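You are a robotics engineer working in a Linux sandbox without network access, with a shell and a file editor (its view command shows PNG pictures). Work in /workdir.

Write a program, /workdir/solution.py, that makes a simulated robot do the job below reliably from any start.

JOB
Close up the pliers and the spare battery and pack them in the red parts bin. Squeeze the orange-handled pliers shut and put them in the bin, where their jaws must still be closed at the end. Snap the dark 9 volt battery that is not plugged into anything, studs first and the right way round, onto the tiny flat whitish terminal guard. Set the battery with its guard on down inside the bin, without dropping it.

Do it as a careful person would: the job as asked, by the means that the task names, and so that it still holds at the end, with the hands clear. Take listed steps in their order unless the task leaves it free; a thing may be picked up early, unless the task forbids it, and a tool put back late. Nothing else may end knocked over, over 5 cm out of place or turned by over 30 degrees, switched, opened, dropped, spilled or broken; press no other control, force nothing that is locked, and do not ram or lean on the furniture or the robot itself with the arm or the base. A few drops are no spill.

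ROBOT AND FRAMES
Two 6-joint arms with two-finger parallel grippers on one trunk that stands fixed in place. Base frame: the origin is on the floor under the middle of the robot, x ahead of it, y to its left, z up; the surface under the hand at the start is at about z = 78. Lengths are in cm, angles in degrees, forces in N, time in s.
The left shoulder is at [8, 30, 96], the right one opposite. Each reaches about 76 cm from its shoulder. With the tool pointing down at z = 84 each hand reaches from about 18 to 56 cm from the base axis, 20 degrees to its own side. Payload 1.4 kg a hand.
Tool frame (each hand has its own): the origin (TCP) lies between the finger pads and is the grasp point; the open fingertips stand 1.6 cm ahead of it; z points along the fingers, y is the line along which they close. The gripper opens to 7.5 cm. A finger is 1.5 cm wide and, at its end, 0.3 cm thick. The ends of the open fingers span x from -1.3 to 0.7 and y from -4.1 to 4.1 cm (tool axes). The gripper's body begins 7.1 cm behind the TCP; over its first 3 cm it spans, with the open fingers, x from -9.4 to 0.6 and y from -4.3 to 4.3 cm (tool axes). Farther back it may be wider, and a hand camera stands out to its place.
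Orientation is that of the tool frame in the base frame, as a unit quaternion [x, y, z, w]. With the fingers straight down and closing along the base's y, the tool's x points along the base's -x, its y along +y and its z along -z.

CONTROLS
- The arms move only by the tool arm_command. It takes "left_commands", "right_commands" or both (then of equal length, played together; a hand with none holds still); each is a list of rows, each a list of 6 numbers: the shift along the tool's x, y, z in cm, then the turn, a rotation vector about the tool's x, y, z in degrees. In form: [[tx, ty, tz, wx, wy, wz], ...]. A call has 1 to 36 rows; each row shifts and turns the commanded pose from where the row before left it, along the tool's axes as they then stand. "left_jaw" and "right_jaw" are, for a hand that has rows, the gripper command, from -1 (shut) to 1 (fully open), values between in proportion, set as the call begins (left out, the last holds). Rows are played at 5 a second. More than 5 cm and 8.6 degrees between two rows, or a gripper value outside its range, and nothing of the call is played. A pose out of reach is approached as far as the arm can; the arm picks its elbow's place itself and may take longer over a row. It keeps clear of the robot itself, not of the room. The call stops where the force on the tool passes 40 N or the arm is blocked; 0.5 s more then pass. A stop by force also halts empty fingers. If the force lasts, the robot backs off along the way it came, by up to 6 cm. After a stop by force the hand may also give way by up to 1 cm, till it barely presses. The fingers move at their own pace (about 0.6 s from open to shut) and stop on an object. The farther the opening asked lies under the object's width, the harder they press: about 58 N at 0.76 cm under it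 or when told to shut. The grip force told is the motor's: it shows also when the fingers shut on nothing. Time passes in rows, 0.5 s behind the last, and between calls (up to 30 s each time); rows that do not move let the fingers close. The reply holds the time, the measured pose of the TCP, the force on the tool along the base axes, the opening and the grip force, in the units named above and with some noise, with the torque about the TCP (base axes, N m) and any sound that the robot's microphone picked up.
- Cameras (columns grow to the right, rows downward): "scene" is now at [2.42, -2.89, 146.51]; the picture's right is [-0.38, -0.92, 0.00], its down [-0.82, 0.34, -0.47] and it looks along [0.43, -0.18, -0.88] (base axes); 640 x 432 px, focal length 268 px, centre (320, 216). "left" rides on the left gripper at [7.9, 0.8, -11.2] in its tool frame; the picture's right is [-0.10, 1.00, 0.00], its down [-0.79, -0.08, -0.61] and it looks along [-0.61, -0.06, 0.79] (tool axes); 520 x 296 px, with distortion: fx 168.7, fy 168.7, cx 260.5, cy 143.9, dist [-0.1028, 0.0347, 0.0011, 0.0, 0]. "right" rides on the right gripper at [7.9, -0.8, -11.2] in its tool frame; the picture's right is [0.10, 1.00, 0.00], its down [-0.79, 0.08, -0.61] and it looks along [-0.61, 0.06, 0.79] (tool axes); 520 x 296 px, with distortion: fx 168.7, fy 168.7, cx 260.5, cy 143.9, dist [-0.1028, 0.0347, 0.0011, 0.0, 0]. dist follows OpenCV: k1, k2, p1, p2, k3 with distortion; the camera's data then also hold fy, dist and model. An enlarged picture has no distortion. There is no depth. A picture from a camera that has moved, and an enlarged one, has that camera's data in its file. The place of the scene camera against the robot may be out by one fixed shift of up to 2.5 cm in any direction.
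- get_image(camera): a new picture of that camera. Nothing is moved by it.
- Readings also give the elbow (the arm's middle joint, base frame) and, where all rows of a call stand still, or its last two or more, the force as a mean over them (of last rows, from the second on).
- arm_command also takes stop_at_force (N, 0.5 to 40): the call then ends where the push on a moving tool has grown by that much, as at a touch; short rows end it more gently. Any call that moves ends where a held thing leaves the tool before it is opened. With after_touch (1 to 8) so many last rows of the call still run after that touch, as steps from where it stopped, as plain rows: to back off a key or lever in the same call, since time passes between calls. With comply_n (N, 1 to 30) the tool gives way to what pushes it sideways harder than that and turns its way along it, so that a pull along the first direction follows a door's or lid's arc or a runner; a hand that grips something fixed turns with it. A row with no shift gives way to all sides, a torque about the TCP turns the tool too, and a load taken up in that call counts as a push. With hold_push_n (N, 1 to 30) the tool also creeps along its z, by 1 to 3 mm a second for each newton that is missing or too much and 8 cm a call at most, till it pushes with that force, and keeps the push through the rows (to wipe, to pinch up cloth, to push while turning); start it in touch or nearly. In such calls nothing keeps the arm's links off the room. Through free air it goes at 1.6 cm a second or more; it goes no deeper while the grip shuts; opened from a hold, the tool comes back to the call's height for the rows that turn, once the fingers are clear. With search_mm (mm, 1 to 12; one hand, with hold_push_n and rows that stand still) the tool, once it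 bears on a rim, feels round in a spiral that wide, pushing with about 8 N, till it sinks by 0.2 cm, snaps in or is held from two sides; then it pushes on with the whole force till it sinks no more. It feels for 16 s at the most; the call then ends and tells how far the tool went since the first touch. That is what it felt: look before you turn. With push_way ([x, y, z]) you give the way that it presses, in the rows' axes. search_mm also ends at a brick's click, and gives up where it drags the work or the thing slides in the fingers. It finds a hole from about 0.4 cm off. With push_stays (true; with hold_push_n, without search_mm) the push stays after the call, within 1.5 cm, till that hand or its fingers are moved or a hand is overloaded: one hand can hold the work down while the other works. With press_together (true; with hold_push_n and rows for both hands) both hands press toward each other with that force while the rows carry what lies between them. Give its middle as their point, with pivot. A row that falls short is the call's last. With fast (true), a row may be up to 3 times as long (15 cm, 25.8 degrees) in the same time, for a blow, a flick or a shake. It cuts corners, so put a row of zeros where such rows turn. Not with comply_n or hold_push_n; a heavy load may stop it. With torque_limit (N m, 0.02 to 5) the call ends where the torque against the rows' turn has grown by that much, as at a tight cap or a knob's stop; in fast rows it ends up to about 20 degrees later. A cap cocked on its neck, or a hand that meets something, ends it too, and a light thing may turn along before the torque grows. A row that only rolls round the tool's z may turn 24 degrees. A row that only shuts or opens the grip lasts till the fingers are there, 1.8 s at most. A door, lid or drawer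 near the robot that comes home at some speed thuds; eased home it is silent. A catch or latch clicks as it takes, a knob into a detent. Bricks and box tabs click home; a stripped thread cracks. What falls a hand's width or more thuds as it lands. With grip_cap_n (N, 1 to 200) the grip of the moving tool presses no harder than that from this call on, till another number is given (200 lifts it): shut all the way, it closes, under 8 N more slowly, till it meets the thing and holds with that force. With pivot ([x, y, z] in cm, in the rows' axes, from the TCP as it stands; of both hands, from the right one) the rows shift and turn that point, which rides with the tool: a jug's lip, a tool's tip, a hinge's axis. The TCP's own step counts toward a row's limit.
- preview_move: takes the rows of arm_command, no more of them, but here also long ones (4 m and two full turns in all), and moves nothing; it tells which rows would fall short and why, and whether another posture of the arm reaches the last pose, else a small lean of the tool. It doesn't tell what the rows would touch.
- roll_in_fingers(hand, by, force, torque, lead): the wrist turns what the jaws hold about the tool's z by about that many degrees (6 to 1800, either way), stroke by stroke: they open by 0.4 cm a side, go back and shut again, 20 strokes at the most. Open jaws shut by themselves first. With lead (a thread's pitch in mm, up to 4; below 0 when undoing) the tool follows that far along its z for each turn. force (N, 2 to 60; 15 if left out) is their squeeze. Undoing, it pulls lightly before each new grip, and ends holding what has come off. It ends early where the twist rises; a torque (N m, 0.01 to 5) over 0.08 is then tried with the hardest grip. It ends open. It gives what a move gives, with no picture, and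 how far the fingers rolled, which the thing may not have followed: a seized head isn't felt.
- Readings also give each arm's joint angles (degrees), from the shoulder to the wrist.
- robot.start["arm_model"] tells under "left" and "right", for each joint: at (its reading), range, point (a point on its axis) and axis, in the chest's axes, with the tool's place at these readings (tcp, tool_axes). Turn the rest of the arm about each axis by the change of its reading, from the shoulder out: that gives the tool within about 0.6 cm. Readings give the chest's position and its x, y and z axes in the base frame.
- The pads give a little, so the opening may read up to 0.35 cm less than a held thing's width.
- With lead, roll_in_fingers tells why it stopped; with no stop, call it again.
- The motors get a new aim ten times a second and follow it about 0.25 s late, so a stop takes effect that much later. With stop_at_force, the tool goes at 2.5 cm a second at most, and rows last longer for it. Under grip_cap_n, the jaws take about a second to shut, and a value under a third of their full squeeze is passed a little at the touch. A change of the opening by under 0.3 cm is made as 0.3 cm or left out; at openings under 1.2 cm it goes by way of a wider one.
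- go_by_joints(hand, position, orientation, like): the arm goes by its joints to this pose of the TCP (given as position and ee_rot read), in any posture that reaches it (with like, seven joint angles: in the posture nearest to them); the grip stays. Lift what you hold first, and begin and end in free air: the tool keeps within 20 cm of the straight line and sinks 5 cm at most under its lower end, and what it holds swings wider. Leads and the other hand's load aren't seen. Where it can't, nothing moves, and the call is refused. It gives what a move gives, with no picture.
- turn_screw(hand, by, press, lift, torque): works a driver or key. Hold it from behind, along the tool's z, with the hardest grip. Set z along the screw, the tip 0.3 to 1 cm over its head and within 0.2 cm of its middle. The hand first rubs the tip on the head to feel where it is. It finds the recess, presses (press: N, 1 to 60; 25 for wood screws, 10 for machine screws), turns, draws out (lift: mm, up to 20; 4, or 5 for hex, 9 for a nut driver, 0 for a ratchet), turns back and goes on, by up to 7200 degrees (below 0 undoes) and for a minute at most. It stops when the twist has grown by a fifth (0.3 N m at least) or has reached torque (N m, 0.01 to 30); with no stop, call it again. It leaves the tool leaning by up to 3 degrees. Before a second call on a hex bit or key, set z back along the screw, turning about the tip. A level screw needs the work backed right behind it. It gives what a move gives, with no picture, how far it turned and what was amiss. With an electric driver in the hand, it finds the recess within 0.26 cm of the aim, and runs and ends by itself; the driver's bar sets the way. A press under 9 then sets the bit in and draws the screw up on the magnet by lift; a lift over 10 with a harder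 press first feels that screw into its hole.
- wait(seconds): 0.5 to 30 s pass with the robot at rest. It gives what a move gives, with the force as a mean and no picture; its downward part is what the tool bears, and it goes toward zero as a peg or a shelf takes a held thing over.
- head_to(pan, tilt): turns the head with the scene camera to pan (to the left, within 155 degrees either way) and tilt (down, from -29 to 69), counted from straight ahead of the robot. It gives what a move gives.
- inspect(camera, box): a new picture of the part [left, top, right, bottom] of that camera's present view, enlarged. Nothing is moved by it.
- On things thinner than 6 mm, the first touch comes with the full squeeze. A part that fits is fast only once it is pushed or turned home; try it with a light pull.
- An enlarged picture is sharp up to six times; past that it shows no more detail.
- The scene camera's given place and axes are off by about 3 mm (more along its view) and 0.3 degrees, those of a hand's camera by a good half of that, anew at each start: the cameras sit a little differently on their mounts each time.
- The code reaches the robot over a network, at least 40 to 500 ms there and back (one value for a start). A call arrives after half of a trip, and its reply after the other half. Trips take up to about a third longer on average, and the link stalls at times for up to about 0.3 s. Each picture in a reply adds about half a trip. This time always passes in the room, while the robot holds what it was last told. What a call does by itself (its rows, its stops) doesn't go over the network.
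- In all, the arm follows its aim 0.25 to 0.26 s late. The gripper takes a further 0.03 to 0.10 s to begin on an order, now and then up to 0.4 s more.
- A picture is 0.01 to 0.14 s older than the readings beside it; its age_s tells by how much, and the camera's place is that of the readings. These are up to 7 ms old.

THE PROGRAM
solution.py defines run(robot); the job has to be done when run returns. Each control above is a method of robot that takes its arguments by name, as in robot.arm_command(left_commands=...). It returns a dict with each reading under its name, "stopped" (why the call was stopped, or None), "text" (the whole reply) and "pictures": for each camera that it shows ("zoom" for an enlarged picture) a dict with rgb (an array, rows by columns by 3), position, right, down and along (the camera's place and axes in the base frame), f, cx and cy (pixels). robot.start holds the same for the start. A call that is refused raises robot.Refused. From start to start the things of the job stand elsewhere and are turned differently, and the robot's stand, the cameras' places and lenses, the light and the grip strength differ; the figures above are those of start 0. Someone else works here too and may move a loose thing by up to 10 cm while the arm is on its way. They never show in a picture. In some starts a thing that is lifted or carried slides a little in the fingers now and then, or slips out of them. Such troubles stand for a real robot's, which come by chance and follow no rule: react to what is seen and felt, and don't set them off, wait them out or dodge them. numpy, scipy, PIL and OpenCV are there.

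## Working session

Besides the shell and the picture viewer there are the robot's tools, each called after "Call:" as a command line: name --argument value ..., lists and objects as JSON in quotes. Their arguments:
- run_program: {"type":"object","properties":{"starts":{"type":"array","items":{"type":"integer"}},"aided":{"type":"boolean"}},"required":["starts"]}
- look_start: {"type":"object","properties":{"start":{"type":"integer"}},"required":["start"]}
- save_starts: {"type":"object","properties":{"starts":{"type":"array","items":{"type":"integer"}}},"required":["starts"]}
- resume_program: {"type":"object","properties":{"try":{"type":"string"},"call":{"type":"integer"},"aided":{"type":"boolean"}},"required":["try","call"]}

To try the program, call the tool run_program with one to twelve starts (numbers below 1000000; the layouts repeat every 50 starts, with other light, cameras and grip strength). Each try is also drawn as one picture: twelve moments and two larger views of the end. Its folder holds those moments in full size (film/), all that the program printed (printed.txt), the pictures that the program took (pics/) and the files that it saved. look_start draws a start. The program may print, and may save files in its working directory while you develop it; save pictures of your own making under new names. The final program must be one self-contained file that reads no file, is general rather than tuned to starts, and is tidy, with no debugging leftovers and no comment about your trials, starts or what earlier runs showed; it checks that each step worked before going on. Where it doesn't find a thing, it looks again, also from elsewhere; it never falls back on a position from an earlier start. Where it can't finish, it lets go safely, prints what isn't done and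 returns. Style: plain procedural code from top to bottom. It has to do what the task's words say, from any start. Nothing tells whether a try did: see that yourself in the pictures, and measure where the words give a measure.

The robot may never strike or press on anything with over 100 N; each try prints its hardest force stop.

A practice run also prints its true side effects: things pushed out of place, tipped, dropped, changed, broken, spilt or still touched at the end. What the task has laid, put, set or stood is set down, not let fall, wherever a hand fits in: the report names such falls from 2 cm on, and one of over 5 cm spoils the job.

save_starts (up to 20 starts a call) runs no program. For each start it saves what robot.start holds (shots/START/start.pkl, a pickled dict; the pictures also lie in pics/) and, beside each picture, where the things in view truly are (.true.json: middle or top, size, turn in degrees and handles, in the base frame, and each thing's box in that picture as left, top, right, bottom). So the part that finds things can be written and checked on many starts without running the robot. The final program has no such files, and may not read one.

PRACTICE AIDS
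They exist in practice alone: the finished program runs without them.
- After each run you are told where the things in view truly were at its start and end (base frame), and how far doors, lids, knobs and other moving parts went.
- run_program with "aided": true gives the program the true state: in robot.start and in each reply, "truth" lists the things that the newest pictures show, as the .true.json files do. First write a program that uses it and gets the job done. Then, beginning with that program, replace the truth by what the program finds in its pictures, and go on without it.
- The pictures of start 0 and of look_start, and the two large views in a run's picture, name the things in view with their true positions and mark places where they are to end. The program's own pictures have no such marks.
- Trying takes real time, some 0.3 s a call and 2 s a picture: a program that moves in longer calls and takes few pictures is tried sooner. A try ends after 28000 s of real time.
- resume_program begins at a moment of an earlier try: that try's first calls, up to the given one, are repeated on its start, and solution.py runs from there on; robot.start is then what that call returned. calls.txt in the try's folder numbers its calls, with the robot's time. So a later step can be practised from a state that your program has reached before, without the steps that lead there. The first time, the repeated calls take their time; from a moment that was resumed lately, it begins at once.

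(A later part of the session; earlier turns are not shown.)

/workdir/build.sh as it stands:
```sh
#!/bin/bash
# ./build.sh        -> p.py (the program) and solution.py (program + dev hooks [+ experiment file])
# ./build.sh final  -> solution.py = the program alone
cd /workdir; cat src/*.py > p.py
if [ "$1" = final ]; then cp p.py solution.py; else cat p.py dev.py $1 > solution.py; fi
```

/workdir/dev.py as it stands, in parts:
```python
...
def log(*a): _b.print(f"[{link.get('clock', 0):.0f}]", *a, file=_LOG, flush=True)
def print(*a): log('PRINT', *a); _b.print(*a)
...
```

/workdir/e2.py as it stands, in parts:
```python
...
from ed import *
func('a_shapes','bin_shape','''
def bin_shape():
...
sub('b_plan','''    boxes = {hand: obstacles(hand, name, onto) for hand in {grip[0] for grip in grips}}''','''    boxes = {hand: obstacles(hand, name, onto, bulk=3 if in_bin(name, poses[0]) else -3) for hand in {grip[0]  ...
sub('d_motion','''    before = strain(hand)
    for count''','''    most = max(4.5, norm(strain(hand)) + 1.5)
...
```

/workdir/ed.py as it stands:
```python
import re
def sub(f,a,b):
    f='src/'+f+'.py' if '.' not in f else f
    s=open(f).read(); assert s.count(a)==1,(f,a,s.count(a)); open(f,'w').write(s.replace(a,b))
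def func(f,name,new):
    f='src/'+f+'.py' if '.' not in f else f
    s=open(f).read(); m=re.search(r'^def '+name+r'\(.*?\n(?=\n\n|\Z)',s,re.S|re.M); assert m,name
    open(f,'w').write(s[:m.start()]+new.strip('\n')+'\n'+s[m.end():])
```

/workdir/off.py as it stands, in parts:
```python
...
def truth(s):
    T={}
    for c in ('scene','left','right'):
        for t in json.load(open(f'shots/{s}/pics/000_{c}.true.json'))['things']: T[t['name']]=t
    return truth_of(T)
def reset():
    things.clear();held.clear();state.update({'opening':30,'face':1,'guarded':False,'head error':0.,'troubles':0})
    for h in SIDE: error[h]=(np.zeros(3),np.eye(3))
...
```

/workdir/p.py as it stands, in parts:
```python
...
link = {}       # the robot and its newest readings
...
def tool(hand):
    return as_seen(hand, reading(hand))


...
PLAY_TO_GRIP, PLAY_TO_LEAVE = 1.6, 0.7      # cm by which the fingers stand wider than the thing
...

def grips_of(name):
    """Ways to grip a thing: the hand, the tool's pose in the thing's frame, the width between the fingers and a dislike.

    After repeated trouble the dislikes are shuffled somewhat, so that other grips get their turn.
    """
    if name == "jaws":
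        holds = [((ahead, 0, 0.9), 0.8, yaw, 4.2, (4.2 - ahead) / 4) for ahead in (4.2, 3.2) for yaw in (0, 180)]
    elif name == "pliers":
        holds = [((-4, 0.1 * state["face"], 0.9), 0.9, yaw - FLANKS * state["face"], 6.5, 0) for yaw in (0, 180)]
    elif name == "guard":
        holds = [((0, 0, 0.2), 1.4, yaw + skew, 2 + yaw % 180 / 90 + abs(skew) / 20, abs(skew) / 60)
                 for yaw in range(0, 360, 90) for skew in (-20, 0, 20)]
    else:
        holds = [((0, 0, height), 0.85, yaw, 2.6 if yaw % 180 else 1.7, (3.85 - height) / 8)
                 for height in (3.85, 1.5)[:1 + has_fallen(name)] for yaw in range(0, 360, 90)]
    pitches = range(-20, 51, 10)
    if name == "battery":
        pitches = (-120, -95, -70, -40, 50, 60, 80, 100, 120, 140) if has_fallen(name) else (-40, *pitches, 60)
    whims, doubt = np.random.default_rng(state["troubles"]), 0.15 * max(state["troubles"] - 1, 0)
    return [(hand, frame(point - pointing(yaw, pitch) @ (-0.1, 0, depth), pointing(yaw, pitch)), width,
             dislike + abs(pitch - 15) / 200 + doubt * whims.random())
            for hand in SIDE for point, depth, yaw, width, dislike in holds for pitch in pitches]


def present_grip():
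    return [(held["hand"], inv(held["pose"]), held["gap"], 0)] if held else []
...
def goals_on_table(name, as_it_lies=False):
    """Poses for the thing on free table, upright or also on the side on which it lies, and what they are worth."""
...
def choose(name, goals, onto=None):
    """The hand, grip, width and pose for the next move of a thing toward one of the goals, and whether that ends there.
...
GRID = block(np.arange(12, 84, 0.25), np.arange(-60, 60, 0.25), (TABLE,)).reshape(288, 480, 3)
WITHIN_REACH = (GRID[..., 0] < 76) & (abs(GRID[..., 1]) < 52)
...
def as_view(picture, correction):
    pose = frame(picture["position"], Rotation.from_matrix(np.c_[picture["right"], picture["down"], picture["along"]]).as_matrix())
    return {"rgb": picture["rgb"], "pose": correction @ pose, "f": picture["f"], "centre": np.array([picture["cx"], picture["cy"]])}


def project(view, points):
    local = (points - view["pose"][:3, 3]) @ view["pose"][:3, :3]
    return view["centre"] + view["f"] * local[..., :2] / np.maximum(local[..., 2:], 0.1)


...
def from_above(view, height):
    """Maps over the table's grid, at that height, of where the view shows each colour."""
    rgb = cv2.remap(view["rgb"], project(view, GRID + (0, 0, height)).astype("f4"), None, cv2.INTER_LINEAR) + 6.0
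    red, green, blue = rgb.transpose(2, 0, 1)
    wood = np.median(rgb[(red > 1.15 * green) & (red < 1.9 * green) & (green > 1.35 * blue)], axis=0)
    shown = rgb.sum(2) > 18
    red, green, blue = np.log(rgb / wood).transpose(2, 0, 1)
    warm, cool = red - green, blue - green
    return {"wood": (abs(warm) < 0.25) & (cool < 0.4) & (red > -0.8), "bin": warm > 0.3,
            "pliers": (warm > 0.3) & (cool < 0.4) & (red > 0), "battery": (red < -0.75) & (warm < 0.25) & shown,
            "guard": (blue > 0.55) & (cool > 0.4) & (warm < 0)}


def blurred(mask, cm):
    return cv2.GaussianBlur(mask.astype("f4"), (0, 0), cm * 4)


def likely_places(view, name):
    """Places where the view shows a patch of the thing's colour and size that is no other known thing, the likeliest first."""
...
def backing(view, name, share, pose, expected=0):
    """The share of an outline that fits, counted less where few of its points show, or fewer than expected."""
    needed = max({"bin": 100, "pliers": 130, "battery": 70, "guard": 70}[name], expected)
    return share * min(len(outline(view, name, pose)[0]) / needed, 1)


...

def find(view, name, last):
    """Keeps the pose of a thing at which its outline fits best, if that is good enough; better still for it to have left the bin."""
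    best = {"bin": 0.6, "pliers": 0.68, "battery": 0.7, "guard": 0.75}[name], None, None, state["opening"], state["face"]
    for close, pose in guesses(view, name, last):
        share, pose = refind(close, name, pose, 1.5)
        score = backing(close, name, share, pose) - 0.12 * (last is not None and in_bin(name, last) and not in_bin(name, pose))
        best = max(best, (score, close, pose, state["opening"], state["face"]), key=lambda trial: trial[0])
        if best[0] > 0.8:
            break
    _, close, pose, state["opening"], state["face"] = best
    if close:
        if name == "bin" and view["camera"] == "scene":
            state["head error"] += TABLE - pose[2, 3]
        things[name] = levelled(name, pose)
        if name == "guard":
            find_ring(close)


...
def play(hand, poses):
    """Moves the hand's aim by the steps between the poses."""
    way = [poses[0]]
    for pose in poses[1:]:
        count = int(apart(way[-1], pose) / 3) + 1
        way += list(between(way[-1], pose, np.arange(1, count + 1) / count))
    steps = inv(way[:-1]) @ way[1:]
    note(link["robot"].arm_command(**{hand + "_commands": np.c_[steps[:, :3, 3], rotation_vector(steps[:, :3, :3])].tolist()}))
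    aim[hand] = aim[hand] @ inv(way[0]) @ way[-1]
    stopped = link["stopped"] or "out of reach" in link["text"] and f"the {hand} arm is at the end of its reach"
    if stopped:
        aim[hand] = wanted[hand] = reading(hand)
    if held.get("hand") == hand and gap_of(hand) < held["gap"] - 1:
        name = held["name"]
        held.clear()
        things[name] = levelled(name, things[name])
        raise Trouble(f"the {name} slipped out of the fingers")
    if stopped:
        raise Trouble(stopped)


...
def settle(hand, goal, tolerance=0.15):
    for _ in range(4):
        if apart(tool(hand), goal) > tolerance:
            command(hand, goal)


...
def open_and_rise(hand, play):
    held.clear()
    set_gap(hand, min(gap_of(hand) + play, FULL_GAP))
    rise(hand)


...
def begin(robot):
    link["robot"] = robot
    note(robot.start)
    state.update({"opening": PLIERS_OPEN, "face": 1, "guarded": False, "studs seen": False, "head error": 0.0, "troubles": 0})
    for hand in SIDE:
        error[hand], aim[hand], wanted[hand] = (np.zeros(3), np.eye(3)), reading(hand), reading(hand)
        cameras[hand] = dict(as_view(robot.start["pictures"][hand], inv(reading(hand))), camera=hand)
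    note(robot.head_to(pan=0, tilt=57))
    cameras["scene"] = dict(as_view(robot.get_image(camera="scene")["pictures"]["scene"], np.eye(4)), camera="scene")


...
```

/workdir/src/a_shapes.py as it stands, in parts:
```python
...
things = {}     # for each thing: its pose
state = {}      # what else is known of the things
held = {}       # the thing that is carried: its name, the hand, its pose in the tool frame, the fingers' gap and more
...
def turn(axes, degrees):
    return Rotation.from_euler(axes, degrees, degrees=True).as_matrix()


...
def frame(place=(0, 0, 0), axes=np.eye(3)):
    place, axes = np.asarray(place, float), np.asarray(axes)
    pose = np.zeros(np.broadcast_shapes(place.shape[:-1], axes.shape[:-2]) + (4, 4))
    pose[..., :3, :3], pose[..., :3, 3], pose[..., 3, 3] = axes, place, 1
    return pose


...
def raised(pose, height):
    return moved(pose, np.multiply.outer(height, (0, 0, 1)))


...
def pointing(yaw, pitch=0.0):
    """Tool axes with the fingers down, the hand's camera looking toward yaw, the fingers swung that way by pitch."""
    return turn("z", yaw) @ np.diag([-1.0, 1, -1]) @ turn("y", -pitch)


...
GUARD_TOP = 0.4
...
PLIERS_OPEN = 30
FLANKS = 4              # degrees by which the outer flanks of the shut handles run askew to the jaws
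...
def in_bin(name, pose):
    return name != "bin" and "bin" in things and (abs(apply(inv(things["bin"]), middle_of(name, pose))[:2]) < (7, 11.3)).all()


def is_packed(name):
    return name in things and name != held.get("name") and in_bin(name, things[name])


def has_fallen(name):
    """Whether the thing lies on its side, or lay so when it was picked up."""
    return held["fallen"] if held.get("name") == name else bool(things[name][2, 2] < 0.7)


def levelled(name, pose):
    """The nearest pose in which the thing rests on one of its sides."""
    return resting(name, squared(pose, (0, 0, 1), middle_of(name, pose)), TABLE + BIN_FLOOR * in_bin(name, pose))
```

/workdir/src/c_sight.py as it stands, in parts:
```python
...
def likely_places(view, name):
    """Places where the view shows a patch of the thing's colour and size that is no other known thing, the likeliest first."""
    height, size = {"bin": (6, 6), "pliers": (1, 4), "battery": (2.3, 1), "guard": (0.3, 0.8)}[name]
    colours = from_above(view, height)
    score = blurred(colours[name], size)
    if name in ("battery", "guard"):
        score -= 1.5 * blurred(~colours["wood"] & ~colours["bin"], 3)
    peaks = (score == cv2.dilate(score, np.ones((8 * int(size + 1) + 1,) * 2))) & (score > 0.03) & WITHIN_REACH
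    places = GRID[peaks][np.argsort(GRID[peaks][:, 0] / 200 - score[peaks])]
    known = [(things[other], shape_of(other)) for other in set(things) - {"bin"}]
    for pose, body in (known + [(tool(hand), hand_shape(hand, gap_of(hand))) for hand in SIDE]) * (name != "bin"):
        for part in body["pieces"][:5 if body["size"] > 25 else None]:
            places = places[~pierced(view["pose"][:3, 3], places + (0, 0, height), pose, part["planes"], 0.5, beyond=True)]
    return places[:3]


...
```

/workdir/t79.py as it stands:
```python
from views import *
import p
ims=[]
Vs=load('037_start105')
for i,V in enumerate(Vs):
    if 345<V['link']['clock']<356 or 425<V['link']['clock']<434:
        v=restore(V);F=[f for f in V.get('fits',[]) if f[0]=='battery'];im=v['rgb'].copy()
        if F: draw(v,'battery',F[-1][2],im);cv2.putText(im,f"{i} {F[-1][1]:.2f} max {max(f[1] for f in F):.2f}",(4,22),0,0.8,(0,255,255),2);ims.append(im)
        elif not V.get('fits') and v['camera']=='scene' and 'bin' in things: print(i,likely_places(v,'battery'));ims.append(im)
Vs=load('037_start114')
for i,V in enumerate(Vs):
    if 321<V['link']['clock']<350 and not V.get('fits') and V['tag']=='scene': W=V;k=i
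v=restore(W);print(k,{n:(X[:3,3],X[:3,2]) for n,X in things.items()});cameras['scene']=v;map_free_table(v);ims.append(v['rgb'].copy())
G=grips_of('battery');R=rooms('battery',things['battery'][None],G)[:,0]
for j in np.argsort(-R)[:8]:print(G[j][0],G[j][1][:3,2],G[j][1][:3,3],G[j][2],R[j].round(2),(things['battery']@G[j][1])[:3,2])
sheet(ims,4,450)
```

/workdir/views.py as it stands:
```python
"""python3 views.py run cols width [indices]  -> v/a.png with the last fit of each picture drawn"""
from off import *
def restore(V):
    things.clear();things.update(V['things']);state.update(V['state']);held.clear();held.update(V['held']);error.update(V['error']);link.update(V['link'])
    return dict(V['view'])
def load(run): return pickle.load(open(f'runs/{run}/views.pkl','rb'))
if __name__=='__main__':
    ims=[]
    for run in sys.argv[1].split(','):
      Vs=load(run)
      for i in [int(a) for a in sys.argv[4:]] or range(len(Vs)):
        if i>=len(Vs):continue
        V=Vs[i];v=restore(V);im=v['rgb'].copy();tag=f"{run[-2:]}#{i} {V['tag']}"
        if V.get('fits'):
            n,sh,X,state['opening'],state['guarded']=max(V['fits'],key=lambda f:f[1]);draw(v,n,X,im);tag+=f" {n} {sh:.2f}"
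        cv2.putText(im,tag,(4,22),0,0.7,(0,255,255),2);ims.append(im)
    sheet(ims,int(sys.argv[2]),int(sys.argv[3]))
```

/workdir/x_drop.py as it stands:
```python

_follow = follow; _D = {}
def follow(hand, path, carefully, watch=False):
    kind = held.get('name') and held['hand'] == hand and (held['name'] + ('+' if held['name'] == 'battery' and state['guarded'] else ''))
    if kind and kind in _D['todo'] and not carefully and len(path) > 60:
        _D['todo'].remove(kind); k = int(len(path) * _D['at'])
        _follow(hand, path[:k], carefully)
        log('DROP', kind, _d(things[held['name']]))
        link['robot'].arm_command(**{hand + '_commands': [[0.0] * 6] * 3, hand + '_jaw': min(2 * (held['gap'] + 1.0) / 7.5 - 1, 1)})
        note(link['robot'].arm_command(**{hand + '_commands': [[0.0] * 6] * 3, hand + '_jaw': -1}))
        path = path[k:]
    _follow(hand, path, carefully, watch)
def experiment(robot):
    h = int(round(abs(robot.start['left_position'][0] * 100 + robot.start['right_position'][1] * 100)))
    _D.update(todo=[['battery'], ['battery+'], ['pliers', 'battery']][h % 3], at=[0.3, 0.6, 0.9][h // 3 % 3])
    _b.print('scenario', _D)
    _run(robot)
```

View /workdir/v/a.png

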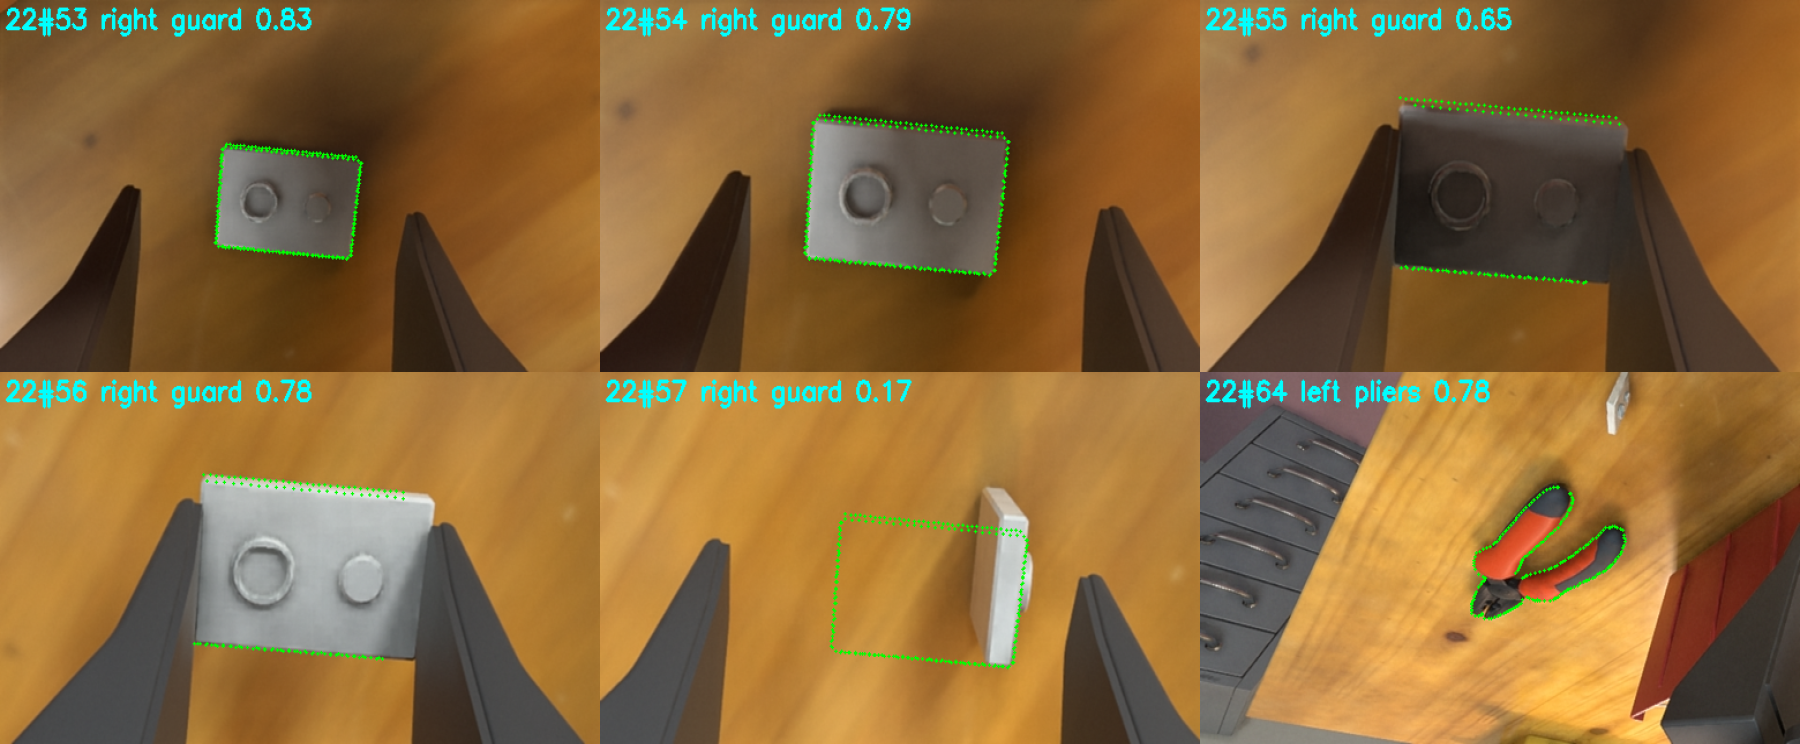

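```bash
cd /workdir && sed -i "s/and not V.get('fits') and V\['tag'\]=='scene': W=V/and not V.get('fits') and V['tag']=='scene' and 'battery' in V['things']: W=V/" t79.py && python3 t79.py
```

```text
69 [[ 30.  -43.   78. ]
 [ 64.5  -2.8  78. ]
 [ 62.5 -11.   78. ]]
75 {'bin': (array([61.2, -8.2, 78. ]), array([0., 0., 1.])), 'battery': (array([58.8, 15. , 78.8]), array([-0.3, -1. , -0. ])), 'guard': (array([38.8, 15.1, 78. ]), array([-0., -0.,  1.])), 'pliers': (array([ 62.6, -12.6,  78.4]), array([-0., -0.,  1.]))}
right [-0.  -0.6 -0.8] [0.  0.5 4.6] 2.6 -2.03 [ 0.2  0.7 -0.6]
right [-0.  -0.6 -0.8] [0.  0.5 2.2] 2.6 -2.47 [ 0.2  0.7 -0.6]
left [ 0.9  0.  -0.5] [-0.8  0.   4.2] 1.7 -3.45 [1.  0.2 0. ]
left [1.  0.  0.2] [-0.8  0.   3.6] 1.7 -3.45 [ 0.9 -0.4 -0. ]
left [0.6 0.  0.8] [-0.5  0.   3.1] 1.7 -3.45 [ 0.4 -0.9 -0. ]
left [0.9 0.  0.5] [-0.7  0.   3.3] 1.7 -3.45 [ 0.7 -0.7 -0. ]
left [ 0.9 -0.  -0.3] [-0.8  0.   4.2] 1.7 -3.45 [ 1.   0.1 -0. ]
left [ 1.   0.  -0.2] [-0.9  0.   3.9] 1.7 -3.45 [ 1.  -0.1  0. ]
```

View /workdir/v/a.png

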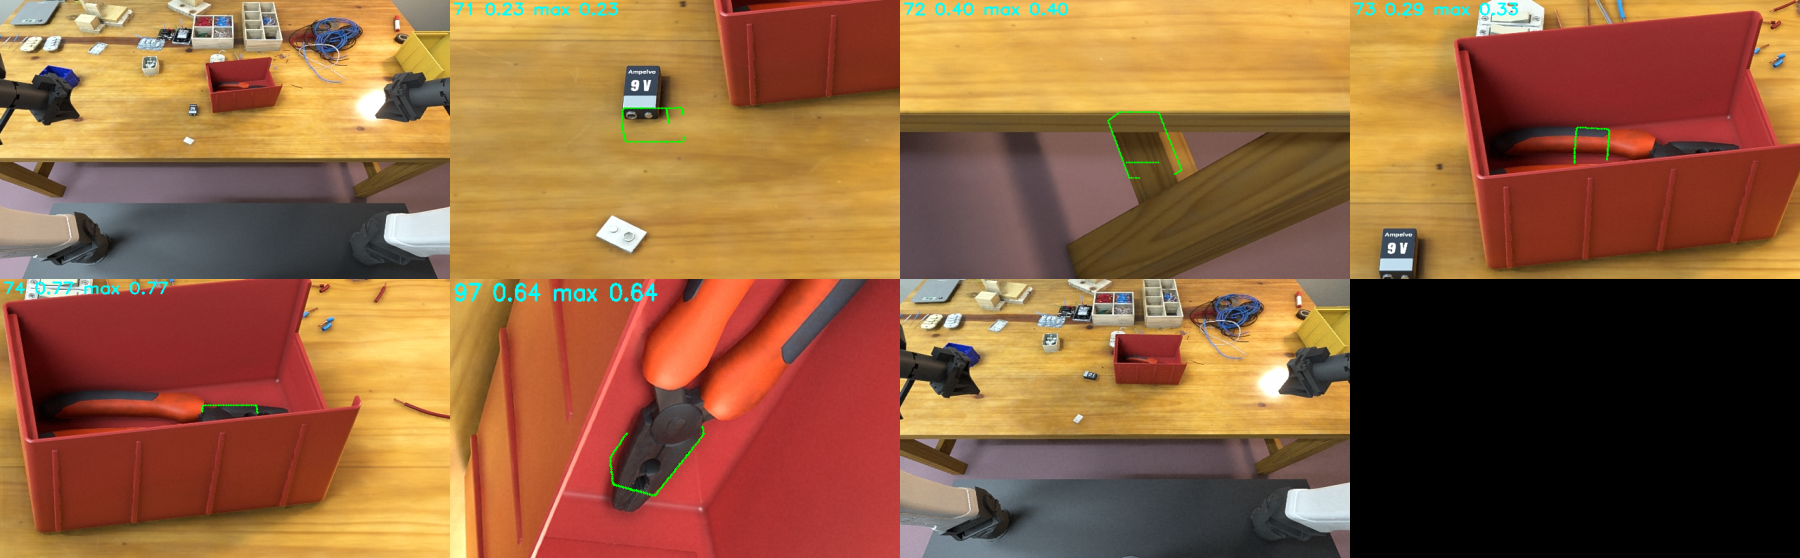

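```bash
cd /workdir && cat > t80.py <<'E'
from views import *
import glob
def places(view,name,thr,height=2.3):
    rgb = cv2.remap(view["rgb"], project(view, GRID + (0, 0, height)).astype("f4"), None, cv2.INTER_LINEAR) + 6.0
    red, green, blue = rgb.transpose(2, 0, 1)
    wood = np.median(rgb[(red > 1.15 * green) & (red < 1.9 * green) & (green > 1.35 * blue)], axis=0)
    shown = rgb.sum(2) > 18
    red, green, blue = np.log(rgb / wood).transpose(2, 0, 1)
    warm, cool = red - green, blue - green
    c=from_above(view,height)
    m={0:c['battery'],1:((red<-0.75)|(red<-0.2)&(cool>0.4))&(warm<0.25)&shown,2:(red<-0.2)&(cool>0.3)&(warm<0.25)&shown,3:(red<-0.3)&(cool>0.2)&(warm<0.1)&shown}[thr]
    score=blurred(m,1)-1.5*blurred(~c['wood']&~c['bin'],3)
    peaks = (score == cv2.dilate(score, np.ones((17,17)))) & (score > 0.03) & WITHIN_REACH
    o=np.argsort(GRID[peaks][:, 0] / 200 - score[peaks]);return GRID[peaks][o],score[peaks][o]
for run in sorted(glob.glob('runs/037_*'))+sorted(glob.glob('runs/036_*'))+sorted(glob.glob('runs/035_*'))[:6]:
    Vs=load(run[5:]);seen=set()
    for i,V in enumerate(Vs):
        T=V['T'].get('spare 9 volt battery')
        if V['tag']=='scene' and V['view']['f']<300 and not V['held'] and T and T['centre'][2]<80.5:
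            key=tuple(np.round(T['centre']))
            if key in seen: continue
            seen.add(key);v=restore(V);out=[]
            for thr in range(4):
                P,S=places(v,'battery',thr);d=norm(P[:,:2]-T['centre'][:2],axis=1) if len(P) else np.array([99])
                k=d.argmin();out.append(f"{k} {S[k]:.2f} of {len(P)}" if d[k]<4 else f"none of {len(P)}")
            print(run[5:],i,T['centre'],T['tilt'],' | '.join(out))
E
python3 t80.py
```

```text
(no output)
```

```bash
cd /workdir && python3 -c "
from views import *
Vs=load('037_start105');print([(round(V['view']['f']),V['view']['rgb'].shape) for V in Vs[:5]])"; sed -i "s/V\['view'\]\['f'\]<300/V['view']['f']<0.5*V['view']['rgb'].shape[1]/" t80.py; python3 t80.py
```

```text
[(334, (432, 640, 3)), (776, (432, 640, 3)), (334, (432, 640, 3)), (1034, (432, 640, 3)), (1542, (432, 640, 3))]
```

```bash
cd /workdir && sed -i "s/V\['view'\]\['f'\]<0.5\*V\['view'\]\['rgb'\].shape\[1\]/V['view']['f']<1.05*Vs[0]['view']['f']/" t80.py; python3 t80.py
```

```text
037_start101 0 [53.0, 20.0, 80.3] 0 1 0.45 of 8 | 1 0.51 of 16 | 1 0.42 of 14 | 1 0.48 of 7
037_start105 0 [58.0, 20.0, 80.3] 0 1 0.42 of 6 | 1 0.50 of 8 | 1 0.44 of 9 | 1 0.47 of 7
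037_start105 67 [51.7, 12.2, 78.9] 90 5 0.07 of 6 | 1 0.30 of 9 | 0 0.31 of 7 | 1 0.32 of 5
037_start114 0 [58.0, 20.0, 80.3] 0 1 0.44 of 5 | 1 0.50 of 10 | 2 0.43 of 11 | 1 0.45 of 6
037_start114 63 [57.2, 13.9, 78.9] 90 0 0.26 of 4 | 0 0.42 of 8 | 0 0.38 of 9 | 1 0.39 of 2
037_start122 0 [53.0, 20.0, 80.3] 0 1 0.46 of 7 | 1 0.52 of 14 | 1 0.44 of 12 | 1 0.47 of 9
036_start100 0 [48.0, 20.0, 80.3] 0 1 0.47 of 4 | 1 0.51 of 13 | 2 0.44 of 15 | 1 0.47 of 10
036_start100 61 [42.3, 34.6, 78.9] 91 1 0.26 of 3 | 0 0.37 of 14 | 1 0.32 of 15 | 0 0.35 of 9
036_start101 0 [53.0, 20.0, 80.3] 0 1 0.45 of 7 | 1 0.51 of 15 | 1 0.42 of 15 | 1 0.48 of 8
036_start101 55 [45.7, -18.0, 78.9] 90 1 0.25 of 7 | 0 0.36 of 18 | 3 0.30 of 16 | 0 0.31 of 8
036_start105 0 [58.0, 20.0, 80.3] 0 1 0.42 of 6 | 1 0.50 of 8 | 1 0.44 of 9 | 1 0.47 of 7
036_start105 49 [44.1, 18.9, 78.9] 90 2 0.16 of 6 | 1 0.36 of 10 | 0 0.36 of 10 | 0 0.37 of 5
036_start107 0 [53.0, 20.0, 80.3] 0 1 0.46 of 9 | 1 0.52 of 12 | 3 0.43 of 11 | 2 0.46 of 7
036_start108 0 [53.0, 20.0, 80.3] 0 1 0.46 of 5 | 1 0.51 of 14 | 1 0.44 of 12 | 1 0.48 of 9
036_start112 0 [53.0, 20.0, 80.3] 0 1 0.45 of 7 | 1 0.50 of 12 | 2 0.44 of 9 | 1 0.45 of 7
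036_start112 46 [29.2, 26.5, 79.4] 92 1 0.21 of 6 | 1 0.26 of 13 | 1 0.29 of 10 | 0 0.28 of 7
036_start114 0 [58.0, 20.0, 80.3] 0 1 0.43 of 7 | 1 0.50 of 11 | 2 0.44 of 11 | 1 0.48 of 8
036_start114 79 [57.6, 14.5, 78.9] 90 0 0.29 of 6 | 1 0.39 of 11 | 0 0.32 of 8 | 1 0.32 of 4
036_start122 0 [53.0, 20.0, 80.3] 0 1 0.45 of 7 | 1 0.52 of 13 | 1 0.44 of 12 | 1 0.47 of 9
036_start122 42 [40.7, 12.1, 78.9] 90 3 0.22 of 9 | 1 0.39 of 17 | 1 0.39 of 12 | 1 0.36 of 10
035_start11 0 [63.0, 20.0, 80.3] 0 1 0.43 of 8 | 1 0.48 of 10 | 3 0.42 of 9 | 2 0.45 of 10
035_start25 0 [58.0, 25.0, 80.3] 0 1 0.43 of 7 | 1 0.50 of 14 | 2 0.42 of 10 | 2 0.44 of 7
035_start28 0 [58.0, 20.0, 80.3] 0 1 0.44 of 6 | 1 0.49 of 11 | 2 0.43 of 9 | 2 0.46 of 6
035_start29 0 [58.0, 20.0, 80.3] 0 1 0.44 of 8 | 2 0.49 of 14 | 2 0.43 of 10 | 2 0.43 of 7
035_start30 0 [58.0, 15.0, 80.3] 0 1 0.42 of 7 | 1 0.50 of 7 | 2 0.46 of 9 | 1 0.49 of 8
035_start32 0 [48.0, 15.0, 80.3] 0 1 0.43 of 6 | 1 0.51 of 12 | 1 0.48 of 15 | 1 0.52 of 10
```

```bash
cd /workdir && cat > /tmp/e6.py <<'E'
import sys; sys.path.insert(0,'/workdir')
from ed import *
sub('c_sight','''            "pliers": (warm > 0.3) & (cool < 0.4) & (red > 0), "battery": (red < -0.75) & (warm < 0.25) & shown,
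            "guard": (blue > 0.55) & (cool > 0.4) & (warm < 0)}''','''            "pliers": (warm > 0.3) & (cool < 0.4) & (red > 0), "guard": (blue > 0.55) & (cool > 0.4) & (warm < 0),
            "battery": (red < np.where(cool > 0.4, -0.2, -0.75)) & (warm < 0.25) & shown}''')
sub('c_sight','''if that is good enough; better still for it to have left the bin."""''','''if that is good enough; better still to have left or entered the bin."""''')
sub('c_sight','''        score = backing(close, name, share, pose) - 0.12 * (last is not None and in_bin(name, last) and not in_bin(name, pose))
''','''        score = backing(close, name, share, pose) - 0.12 * (in_bin(name, pose) != packed)
''')
sub('c_sight','''def find(view, name, last):''','''def find(view, name, last):''')
sub('c_sight','''    best = {"bin": 0.6, "pliers": 0.68''','''    packed = last is not None and in_bin(name, last) and name != state["dropped"]
    best = {"bin": 0.6, "pliers": 0.68''')
sub('c_sight','''        things[name] = levelled(name, pose)
        if name == "guard":''','''        things[name] = levelled(name, pose)
        if name == state["dropped"]:
            state["dropped"] = None
        if name == "guard":''')
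sub('a_shapes','''    return name in things and name != held.get("name") and in_bin(name, things[name])''','''    return name in things and name not in (held.get("name"), state["dropped"]) and in_bin(name, things[name])''')
sub('d_motion','''        name = held["name"]
        held.clear()''','''        name = state["dropped"] = held["name"]
        held.clear()''')
sub('f_job','''    state.update({"opening": PLIERS_OPEN, "face": 1, "guarded": False, "studs seen": False, "head error": 0.0, "troubles": 0})''',
'''    state.update({"opening": PLIERS_OPEN, "face": 1, "guarded": False, "studs seen": False, "dropped": None, "head error": 0.0, "troubles": 0})''')
sub('f_job','''    things[name] = levelled(name, things[name])
    open_and_rise(hand, PLAY_TO_LEAVE''','''    if name == "guard":     # it is so light that fingers which still pressed on it could flip it
        settle(hand, raised(tool(hand), 0.3), 0.2)
    things[name] = levelled(name, things[name])
    open_and_rise(hand, PLAY_TO_LEAVE''')
func('b_plan','grips_of','''def grips_of(name):
    """Ways to grip a thing: the hand, the tool's pose in the thing's frame, the width between the fingers and a dislike.

    After repeated trouble the dislikes are shuffled somewhat, so that other grips get their turn.
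    """
    side, pitches = np.eye(3), range(-20, 51, 10)
    if name == "jaws":
        holds = [((ahead, 0, 0.9), 0.8, yaw, 4.2, (4.2 - ahead) / 4) for ahead in (4.2, 3.2) for yaw in (0, 180)]
    elif name == "pliers":
        holds = [((-4, 0.1 * state["face"], 0.9), 0.9, yaw - FLANKS * state["face"], 6.5, 0) for yaw in (0, 180)]
    elif name == "guard":
        holds = [((0, 0, 0.2), 1.4, yaw + skew, 2 + yaw % 180 / 90 + abs(skew) / 20, abs(skew) / 60)
                 for yaw in range(0, 360, 90) for skew in (-20, 0, 20)]
    else:
        heights, pitches = (3.85,), (-40, *pitches, 60)
        if has_fallen(name):
            heights, side = (3.85, 2.3, 1.2), Rotation.align_vectors(levelled(name, things[name])[2, :3].round(), (0, 0, 1))[0].as_matrix()
        widths = {yaw: abs(side @ pointing(yaw)[:, 1]) @ (2.6, 1.7, 4.65 + GUARD_TOP * state["guarded"]) for yaw in range(0, 360, 90)}
        holds = [((0, 0, height), 0.85, yaw, width, (3.85 - height) / 8)
                 for height in heights for yaw, width in widths.items() if (width > 4) == (height == 2.3)]
    whims, doubt = np.random.default_rng(state["troubles"]), 0.15 * max(state["troubles"] - 1, 0)
    return [(hand, frame(point, side @ pointing(yaw, pitch)) @ frame((0.1, 0, -depth)), width,
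             dislike + abs(pitch - 15) / 200 + doubt * whims.random())
            for hand in SIDE for point, depth, yaw, width, dislike in holds for pitch in pitches]
''')
E
python3 /tmp/e6.py && sed -i "s/'troubles':0})/'troubles':0,'dropped':None})/" off.py && sed -i "s/things.clear();things.update(V\['things'\]);state.update/things.clear();things.update(V['things']);state['dropped']=None;state.update/" views.py && ./build.sh && python3 t78.py && cat t40.py && cat >> t79.py <<'E'
m=choose('battery',goals_on_table('battery'));print('    ',m[0],m[1][:3,2],m[2],m[3][:3,3],m[3][:3,2],m[4])
E
python3 t79.py
```

```text
036_start101 63 0.82 (array([ 46. , -19.7,  78.8]), array([ 0.9,  0.5, -0. ])) [45.7, -18.0, 78.9] 118.0 90 0.8
     right [ 0.2 -1.  -0. ] 4.650000000000001 [ 41.1 -22.9  78.8] [-0.9 -0.5 -0. ] False 4.8
036_start105 54 0.86 (array([44.1, 17.8, 78.8]), array([ 0.4,  0.9, -0. ])) [44.1, 18.9, 78.9] -23.0 90 0.6
     left [ 0.  -1.  -0.2] 2.600000000000001 [45.3 15.7 78.8] [-0.1  1.  -0. ] False 3.9
036_start105 68 0.85 (array([44.1, 17.8, 78.8]), array([0.4, 0.9, 0. ])) [44.1, 18.9, 78.9] -23.0 90 0.7
     left [-0.  -1.   0.2] 2.600000000000001 [45.9 20.1 78.8] [-0.4 -0.9  0. ] False 4.2
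036_start122 49 0.85 (array([42.2, 11.2, 78.8]), array([0.1, 1. , 0. ])) [40.7, 12.1, 78.9] -6.0 90 0.7
     left [ 0.  -0.6 -0.8] 2.600000000000001 [42. 12. 78.] [0. 0. 1.] True 4.4
036_start122 83 0.85 (array([42.2, 11.2, 78.8]), array([0.1, 1. , 0. ])) [40.7, 12.1, 78.9] -6.0 90 0.7
     left [ 0.  -0.6 -0.8] 2.600000000000001 [42. 12. 78.] [0. 0. 1.] True 4.6
036_start100 66 0.87 (array([43.8, 36.2, 79. ]), array([-0.9, -0.4, -0. ])) [42.3, 34.6, 78.9] 112.0 91 0.9
     left [ 0.  -0.6 -0.8] 2.6000000000000014 [42.  21.  78.4] [0. 0. 1.] True 5.0
036_start100 4 0.93 (array([49.5, 21.5, 80.3]), array([-0., -0.,  1.])) [48.0, 20.0, 80.3] -90.0 0 0.9
036_start114 83 0.95 (array([58.5, 13.4, 78.8]), array([ 0.2, -1. , -0. ])) [57.6, 14.5, 78.9] 9.0 90 0.7
     left [-0.  -0.8  0.6] 2.600000000000001 [51.8 17.2 78.8] [-0.3 -0.9 -0. ] False 4.4
036_start112 51 0.8 (array([30.8, 27.2, 79.5]), array([ 0.8,  0.6, -0. ])) [29.2, 26.5, 79.4] 38.0 92 1.2
     left [1.  0.  0.2] 1.7 [34.7 16.3 79.5] [-0.8 -0.6 -0. ] False 6.9
from off import *
for s in range(int(sys.argv[1]),int(sys.argv[2])):
    st=pickle.load(open(f'shots/{s}/start.pkl','rb'));reset();link.update(st);link['robot']=Crop(st['pictures'])
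    cameras['scene']=dict(as_view(st['pictures']['scene'],np.eye(4)),camera='scene')
    W=truth(s);t=time.time();line=f"{s}"
    seek('scene',['bin'],{})
    if 'bin' not in things: print(s,'NO BIN');continue
    seek('scene',['pliers','battery','guard'],{})
    off=things['bin'][:2,3]-W['bin'][:2,3]
    for n in ('bin','pliers','battery','guard'):
        if n not in things: line+=f" {n} MISSING";continue
        if n not in W: line+=f" {n} (no truth)";continue
        d=things[n][:2,3]-W[n][:2,3]-off;a=(yaw(things[n])-yaw(W[n])+180)%360-180
        if n=='battery':a=(a+90)%180-90
        if norm(d)>0.8 or abs(a)>8: line+=f" {n} {d} {a:.0f}"
    print(line,state['opening'],state['face'],f"{time.time()-t:.0f}s",flush=True)
69 [[ 29.8 -48.5  78. ]
 [ 29.8 -42.8  78. ]
 [ 51.8  10.8  78. ]]
75 {'bin': (array([61.2, -8.2, 78. ]), array([0., 0., 1.])), 'battery': (array([58.8, 15. , 78.8]), array([-0.3, -1. , -0. ])), 'guard': (array([38.8, 15.1, 78. ]), array([-0., -0.,  1.])), 'pliers': (array([ 62.6, -12.6,  78.4]), array([-0., -0.,  1.]))}
left [ 0.6 -0.8 -0. ] [-0.6  0.6  2.3] 4.65 3.0 [ 0.6 -0.2 -0.8]
left [ 0.5 -0.9 -0. ] [-0.5  0.7  2.3] 4.65 2.68 [ 0.5 -0.1 -0.9]
left [ 0.3 -0.9 -0. ] [-0.4  0.8  2.3] 4.65 1.69 [ 0.3 -0.1 -0.9]
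left [ 0.8 -0.6 -0. ] [-0.7  0.5  2.3] 4.65 1.4 [ 0.7 -0.2 -0.6]
left [ 0.9 -0.5 -0. ] [-0.8  0.3  2.3] 4.65 -1.46 [ 0.8 -0.2 -0.5]
right [ 0.  -0.5 -0.9] [-0.   0.3  4.6] 2.600000000000001 -2.03 [ 0.2  0.8 -0.5]
right [ 0.  -0.6 -0.8] [-0.   0.5  4.6] 2.600000000000001 -2.03 [ 0.2  0.7 -0.6]
right [ 0.  -0.5 -0.9] [-0.   0.3  2. ] 2.600000000000001 -2.16 [ 0.2  0.8 -0.5]
     left [ 0.5 -0.9 -0. ] 4.65 [56.3 12.5 78.8] [-1.  -0.2 -0. ] False
```

```bash
cd /workdir && sed -i 's/    return places\[:3\]/    return places[:4]/' src/c_sight.py && ./build.sh && (timeout 560 python3 t40.py 0 20 > /tmp/a.txt & timeout 560 python3 t40.py 20 40 > /tmp/b.txt; wait); cat /tmp/a.txt /tmp/b.txt | tr '\n' ';'
```

```text
0 30 1 2s;1 guard [-0.3 -0. ] -179 30 1 2s;2 30 1 9s;3 30 1 8s;4 guard [-0.6  0. ] 180 30 1 2s;5 guard [-0.6 -0.1] -179 30 1 7s;6 30 1 7s;7 30 1 2s;8 30 1 8s;9 guard [-0.7  0. ] 180 30 1 7s;10 30 1 8s;11 pliers MISSING 30 1 8s;12 30 1 2s;13 guard [-0.4  0.1] -179 30 1 2s;14 30 1 8s;15 pliers MISSING guard [-0.5 -0.1] 179 30 1 1s;16 guard [-0.6 -0.1] -180 30 1 8s;17 30 1 8s;18 30 1 8s;19 30 1 8s;20 30 1 8s;21 guard MISSING 30 1 8s;22 guard [-0.6 -0.1] -179 30 1 2s;23 30 1 8s;24 30 1 7s;25 30 1 7s;26 guard [-0.5  0. ] 179 30 1 9s;27 30 1 2s;28 30 1 8s;29 30 1 8s;30 battery [0.  0.3] 8 guard [-0.8 -0.1] 179 30 1 8s;31 battery MISSING 30 1 10s;32 guard [-0.6 -0. ] 180 30 1 2s;33 30 1 8s;34 30 1 8s;35 guard [22.5 -4.2] 159 30 1 9s;36 30 1 8s;37 30 1 7s;38 30 1 7s;39 pliers MISSING guard [-0.4  0. ] 179 30 1 1s;
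```

```bash
cd /workdir && cat bak/src_c9/*.py > p.py && for a in 11 21 30 31 35; do python3 t40.py $a $((a+1)); done; ./build.sh; cat > t81.py <<'E'
from off import *
for s in range(40):
    st=pickle.load(open(f'shots/{s}/start.pkl','rb'));reset();link.update(st)
    v=dict(as_view(st['pictures']['scene'],np.eye(4)),camera='scene');W=truth(s)
    if 'battery' not in W: print(s,'-',end='; ');continue
    things.update({k:X for k,X in W.items() if k in('bin','pliers')})
    P=likely_places(v,'battery');d=norm(P[:,:2]-W['battery'][:2,3],axis=1)
    print(s,d.argmin() if d.min()<4 else 'NONE',end='; ')
E
python3 t81.py
```

```text
11 pliers MISSING 30 1 8s
21 guard MISSING 30 1 8s
30 battery [0.  0.3] 8 guard [-0.8 -0.1] 179 30 1 8s
31 battery MISSING 30 1 9s
35 guard [22.5 -4.2] 159 30 1 8s
0 0; 1 1; 2 1; 3 0; 4 0; 5 0; 6 0; 7 0; 8 0; 9 0; 10 0; 11 0; 12 0; 13 0; 14 0; 15 0; 16 0; 17 0; 18 0; 19 0; 20 0; 21 1; 22 0; 23 0; 24 0; 25 0; 26 1; 27 1; 28 0; 29 0; 30 0; 31 NONE; 32 0; 33 0; 34 0; 35 1; 36 0; 37 0; 38 0; 39 1; 
```

```bash
cd /workdir && ./build.sh x_drop.py
```

```text
(no output)
```

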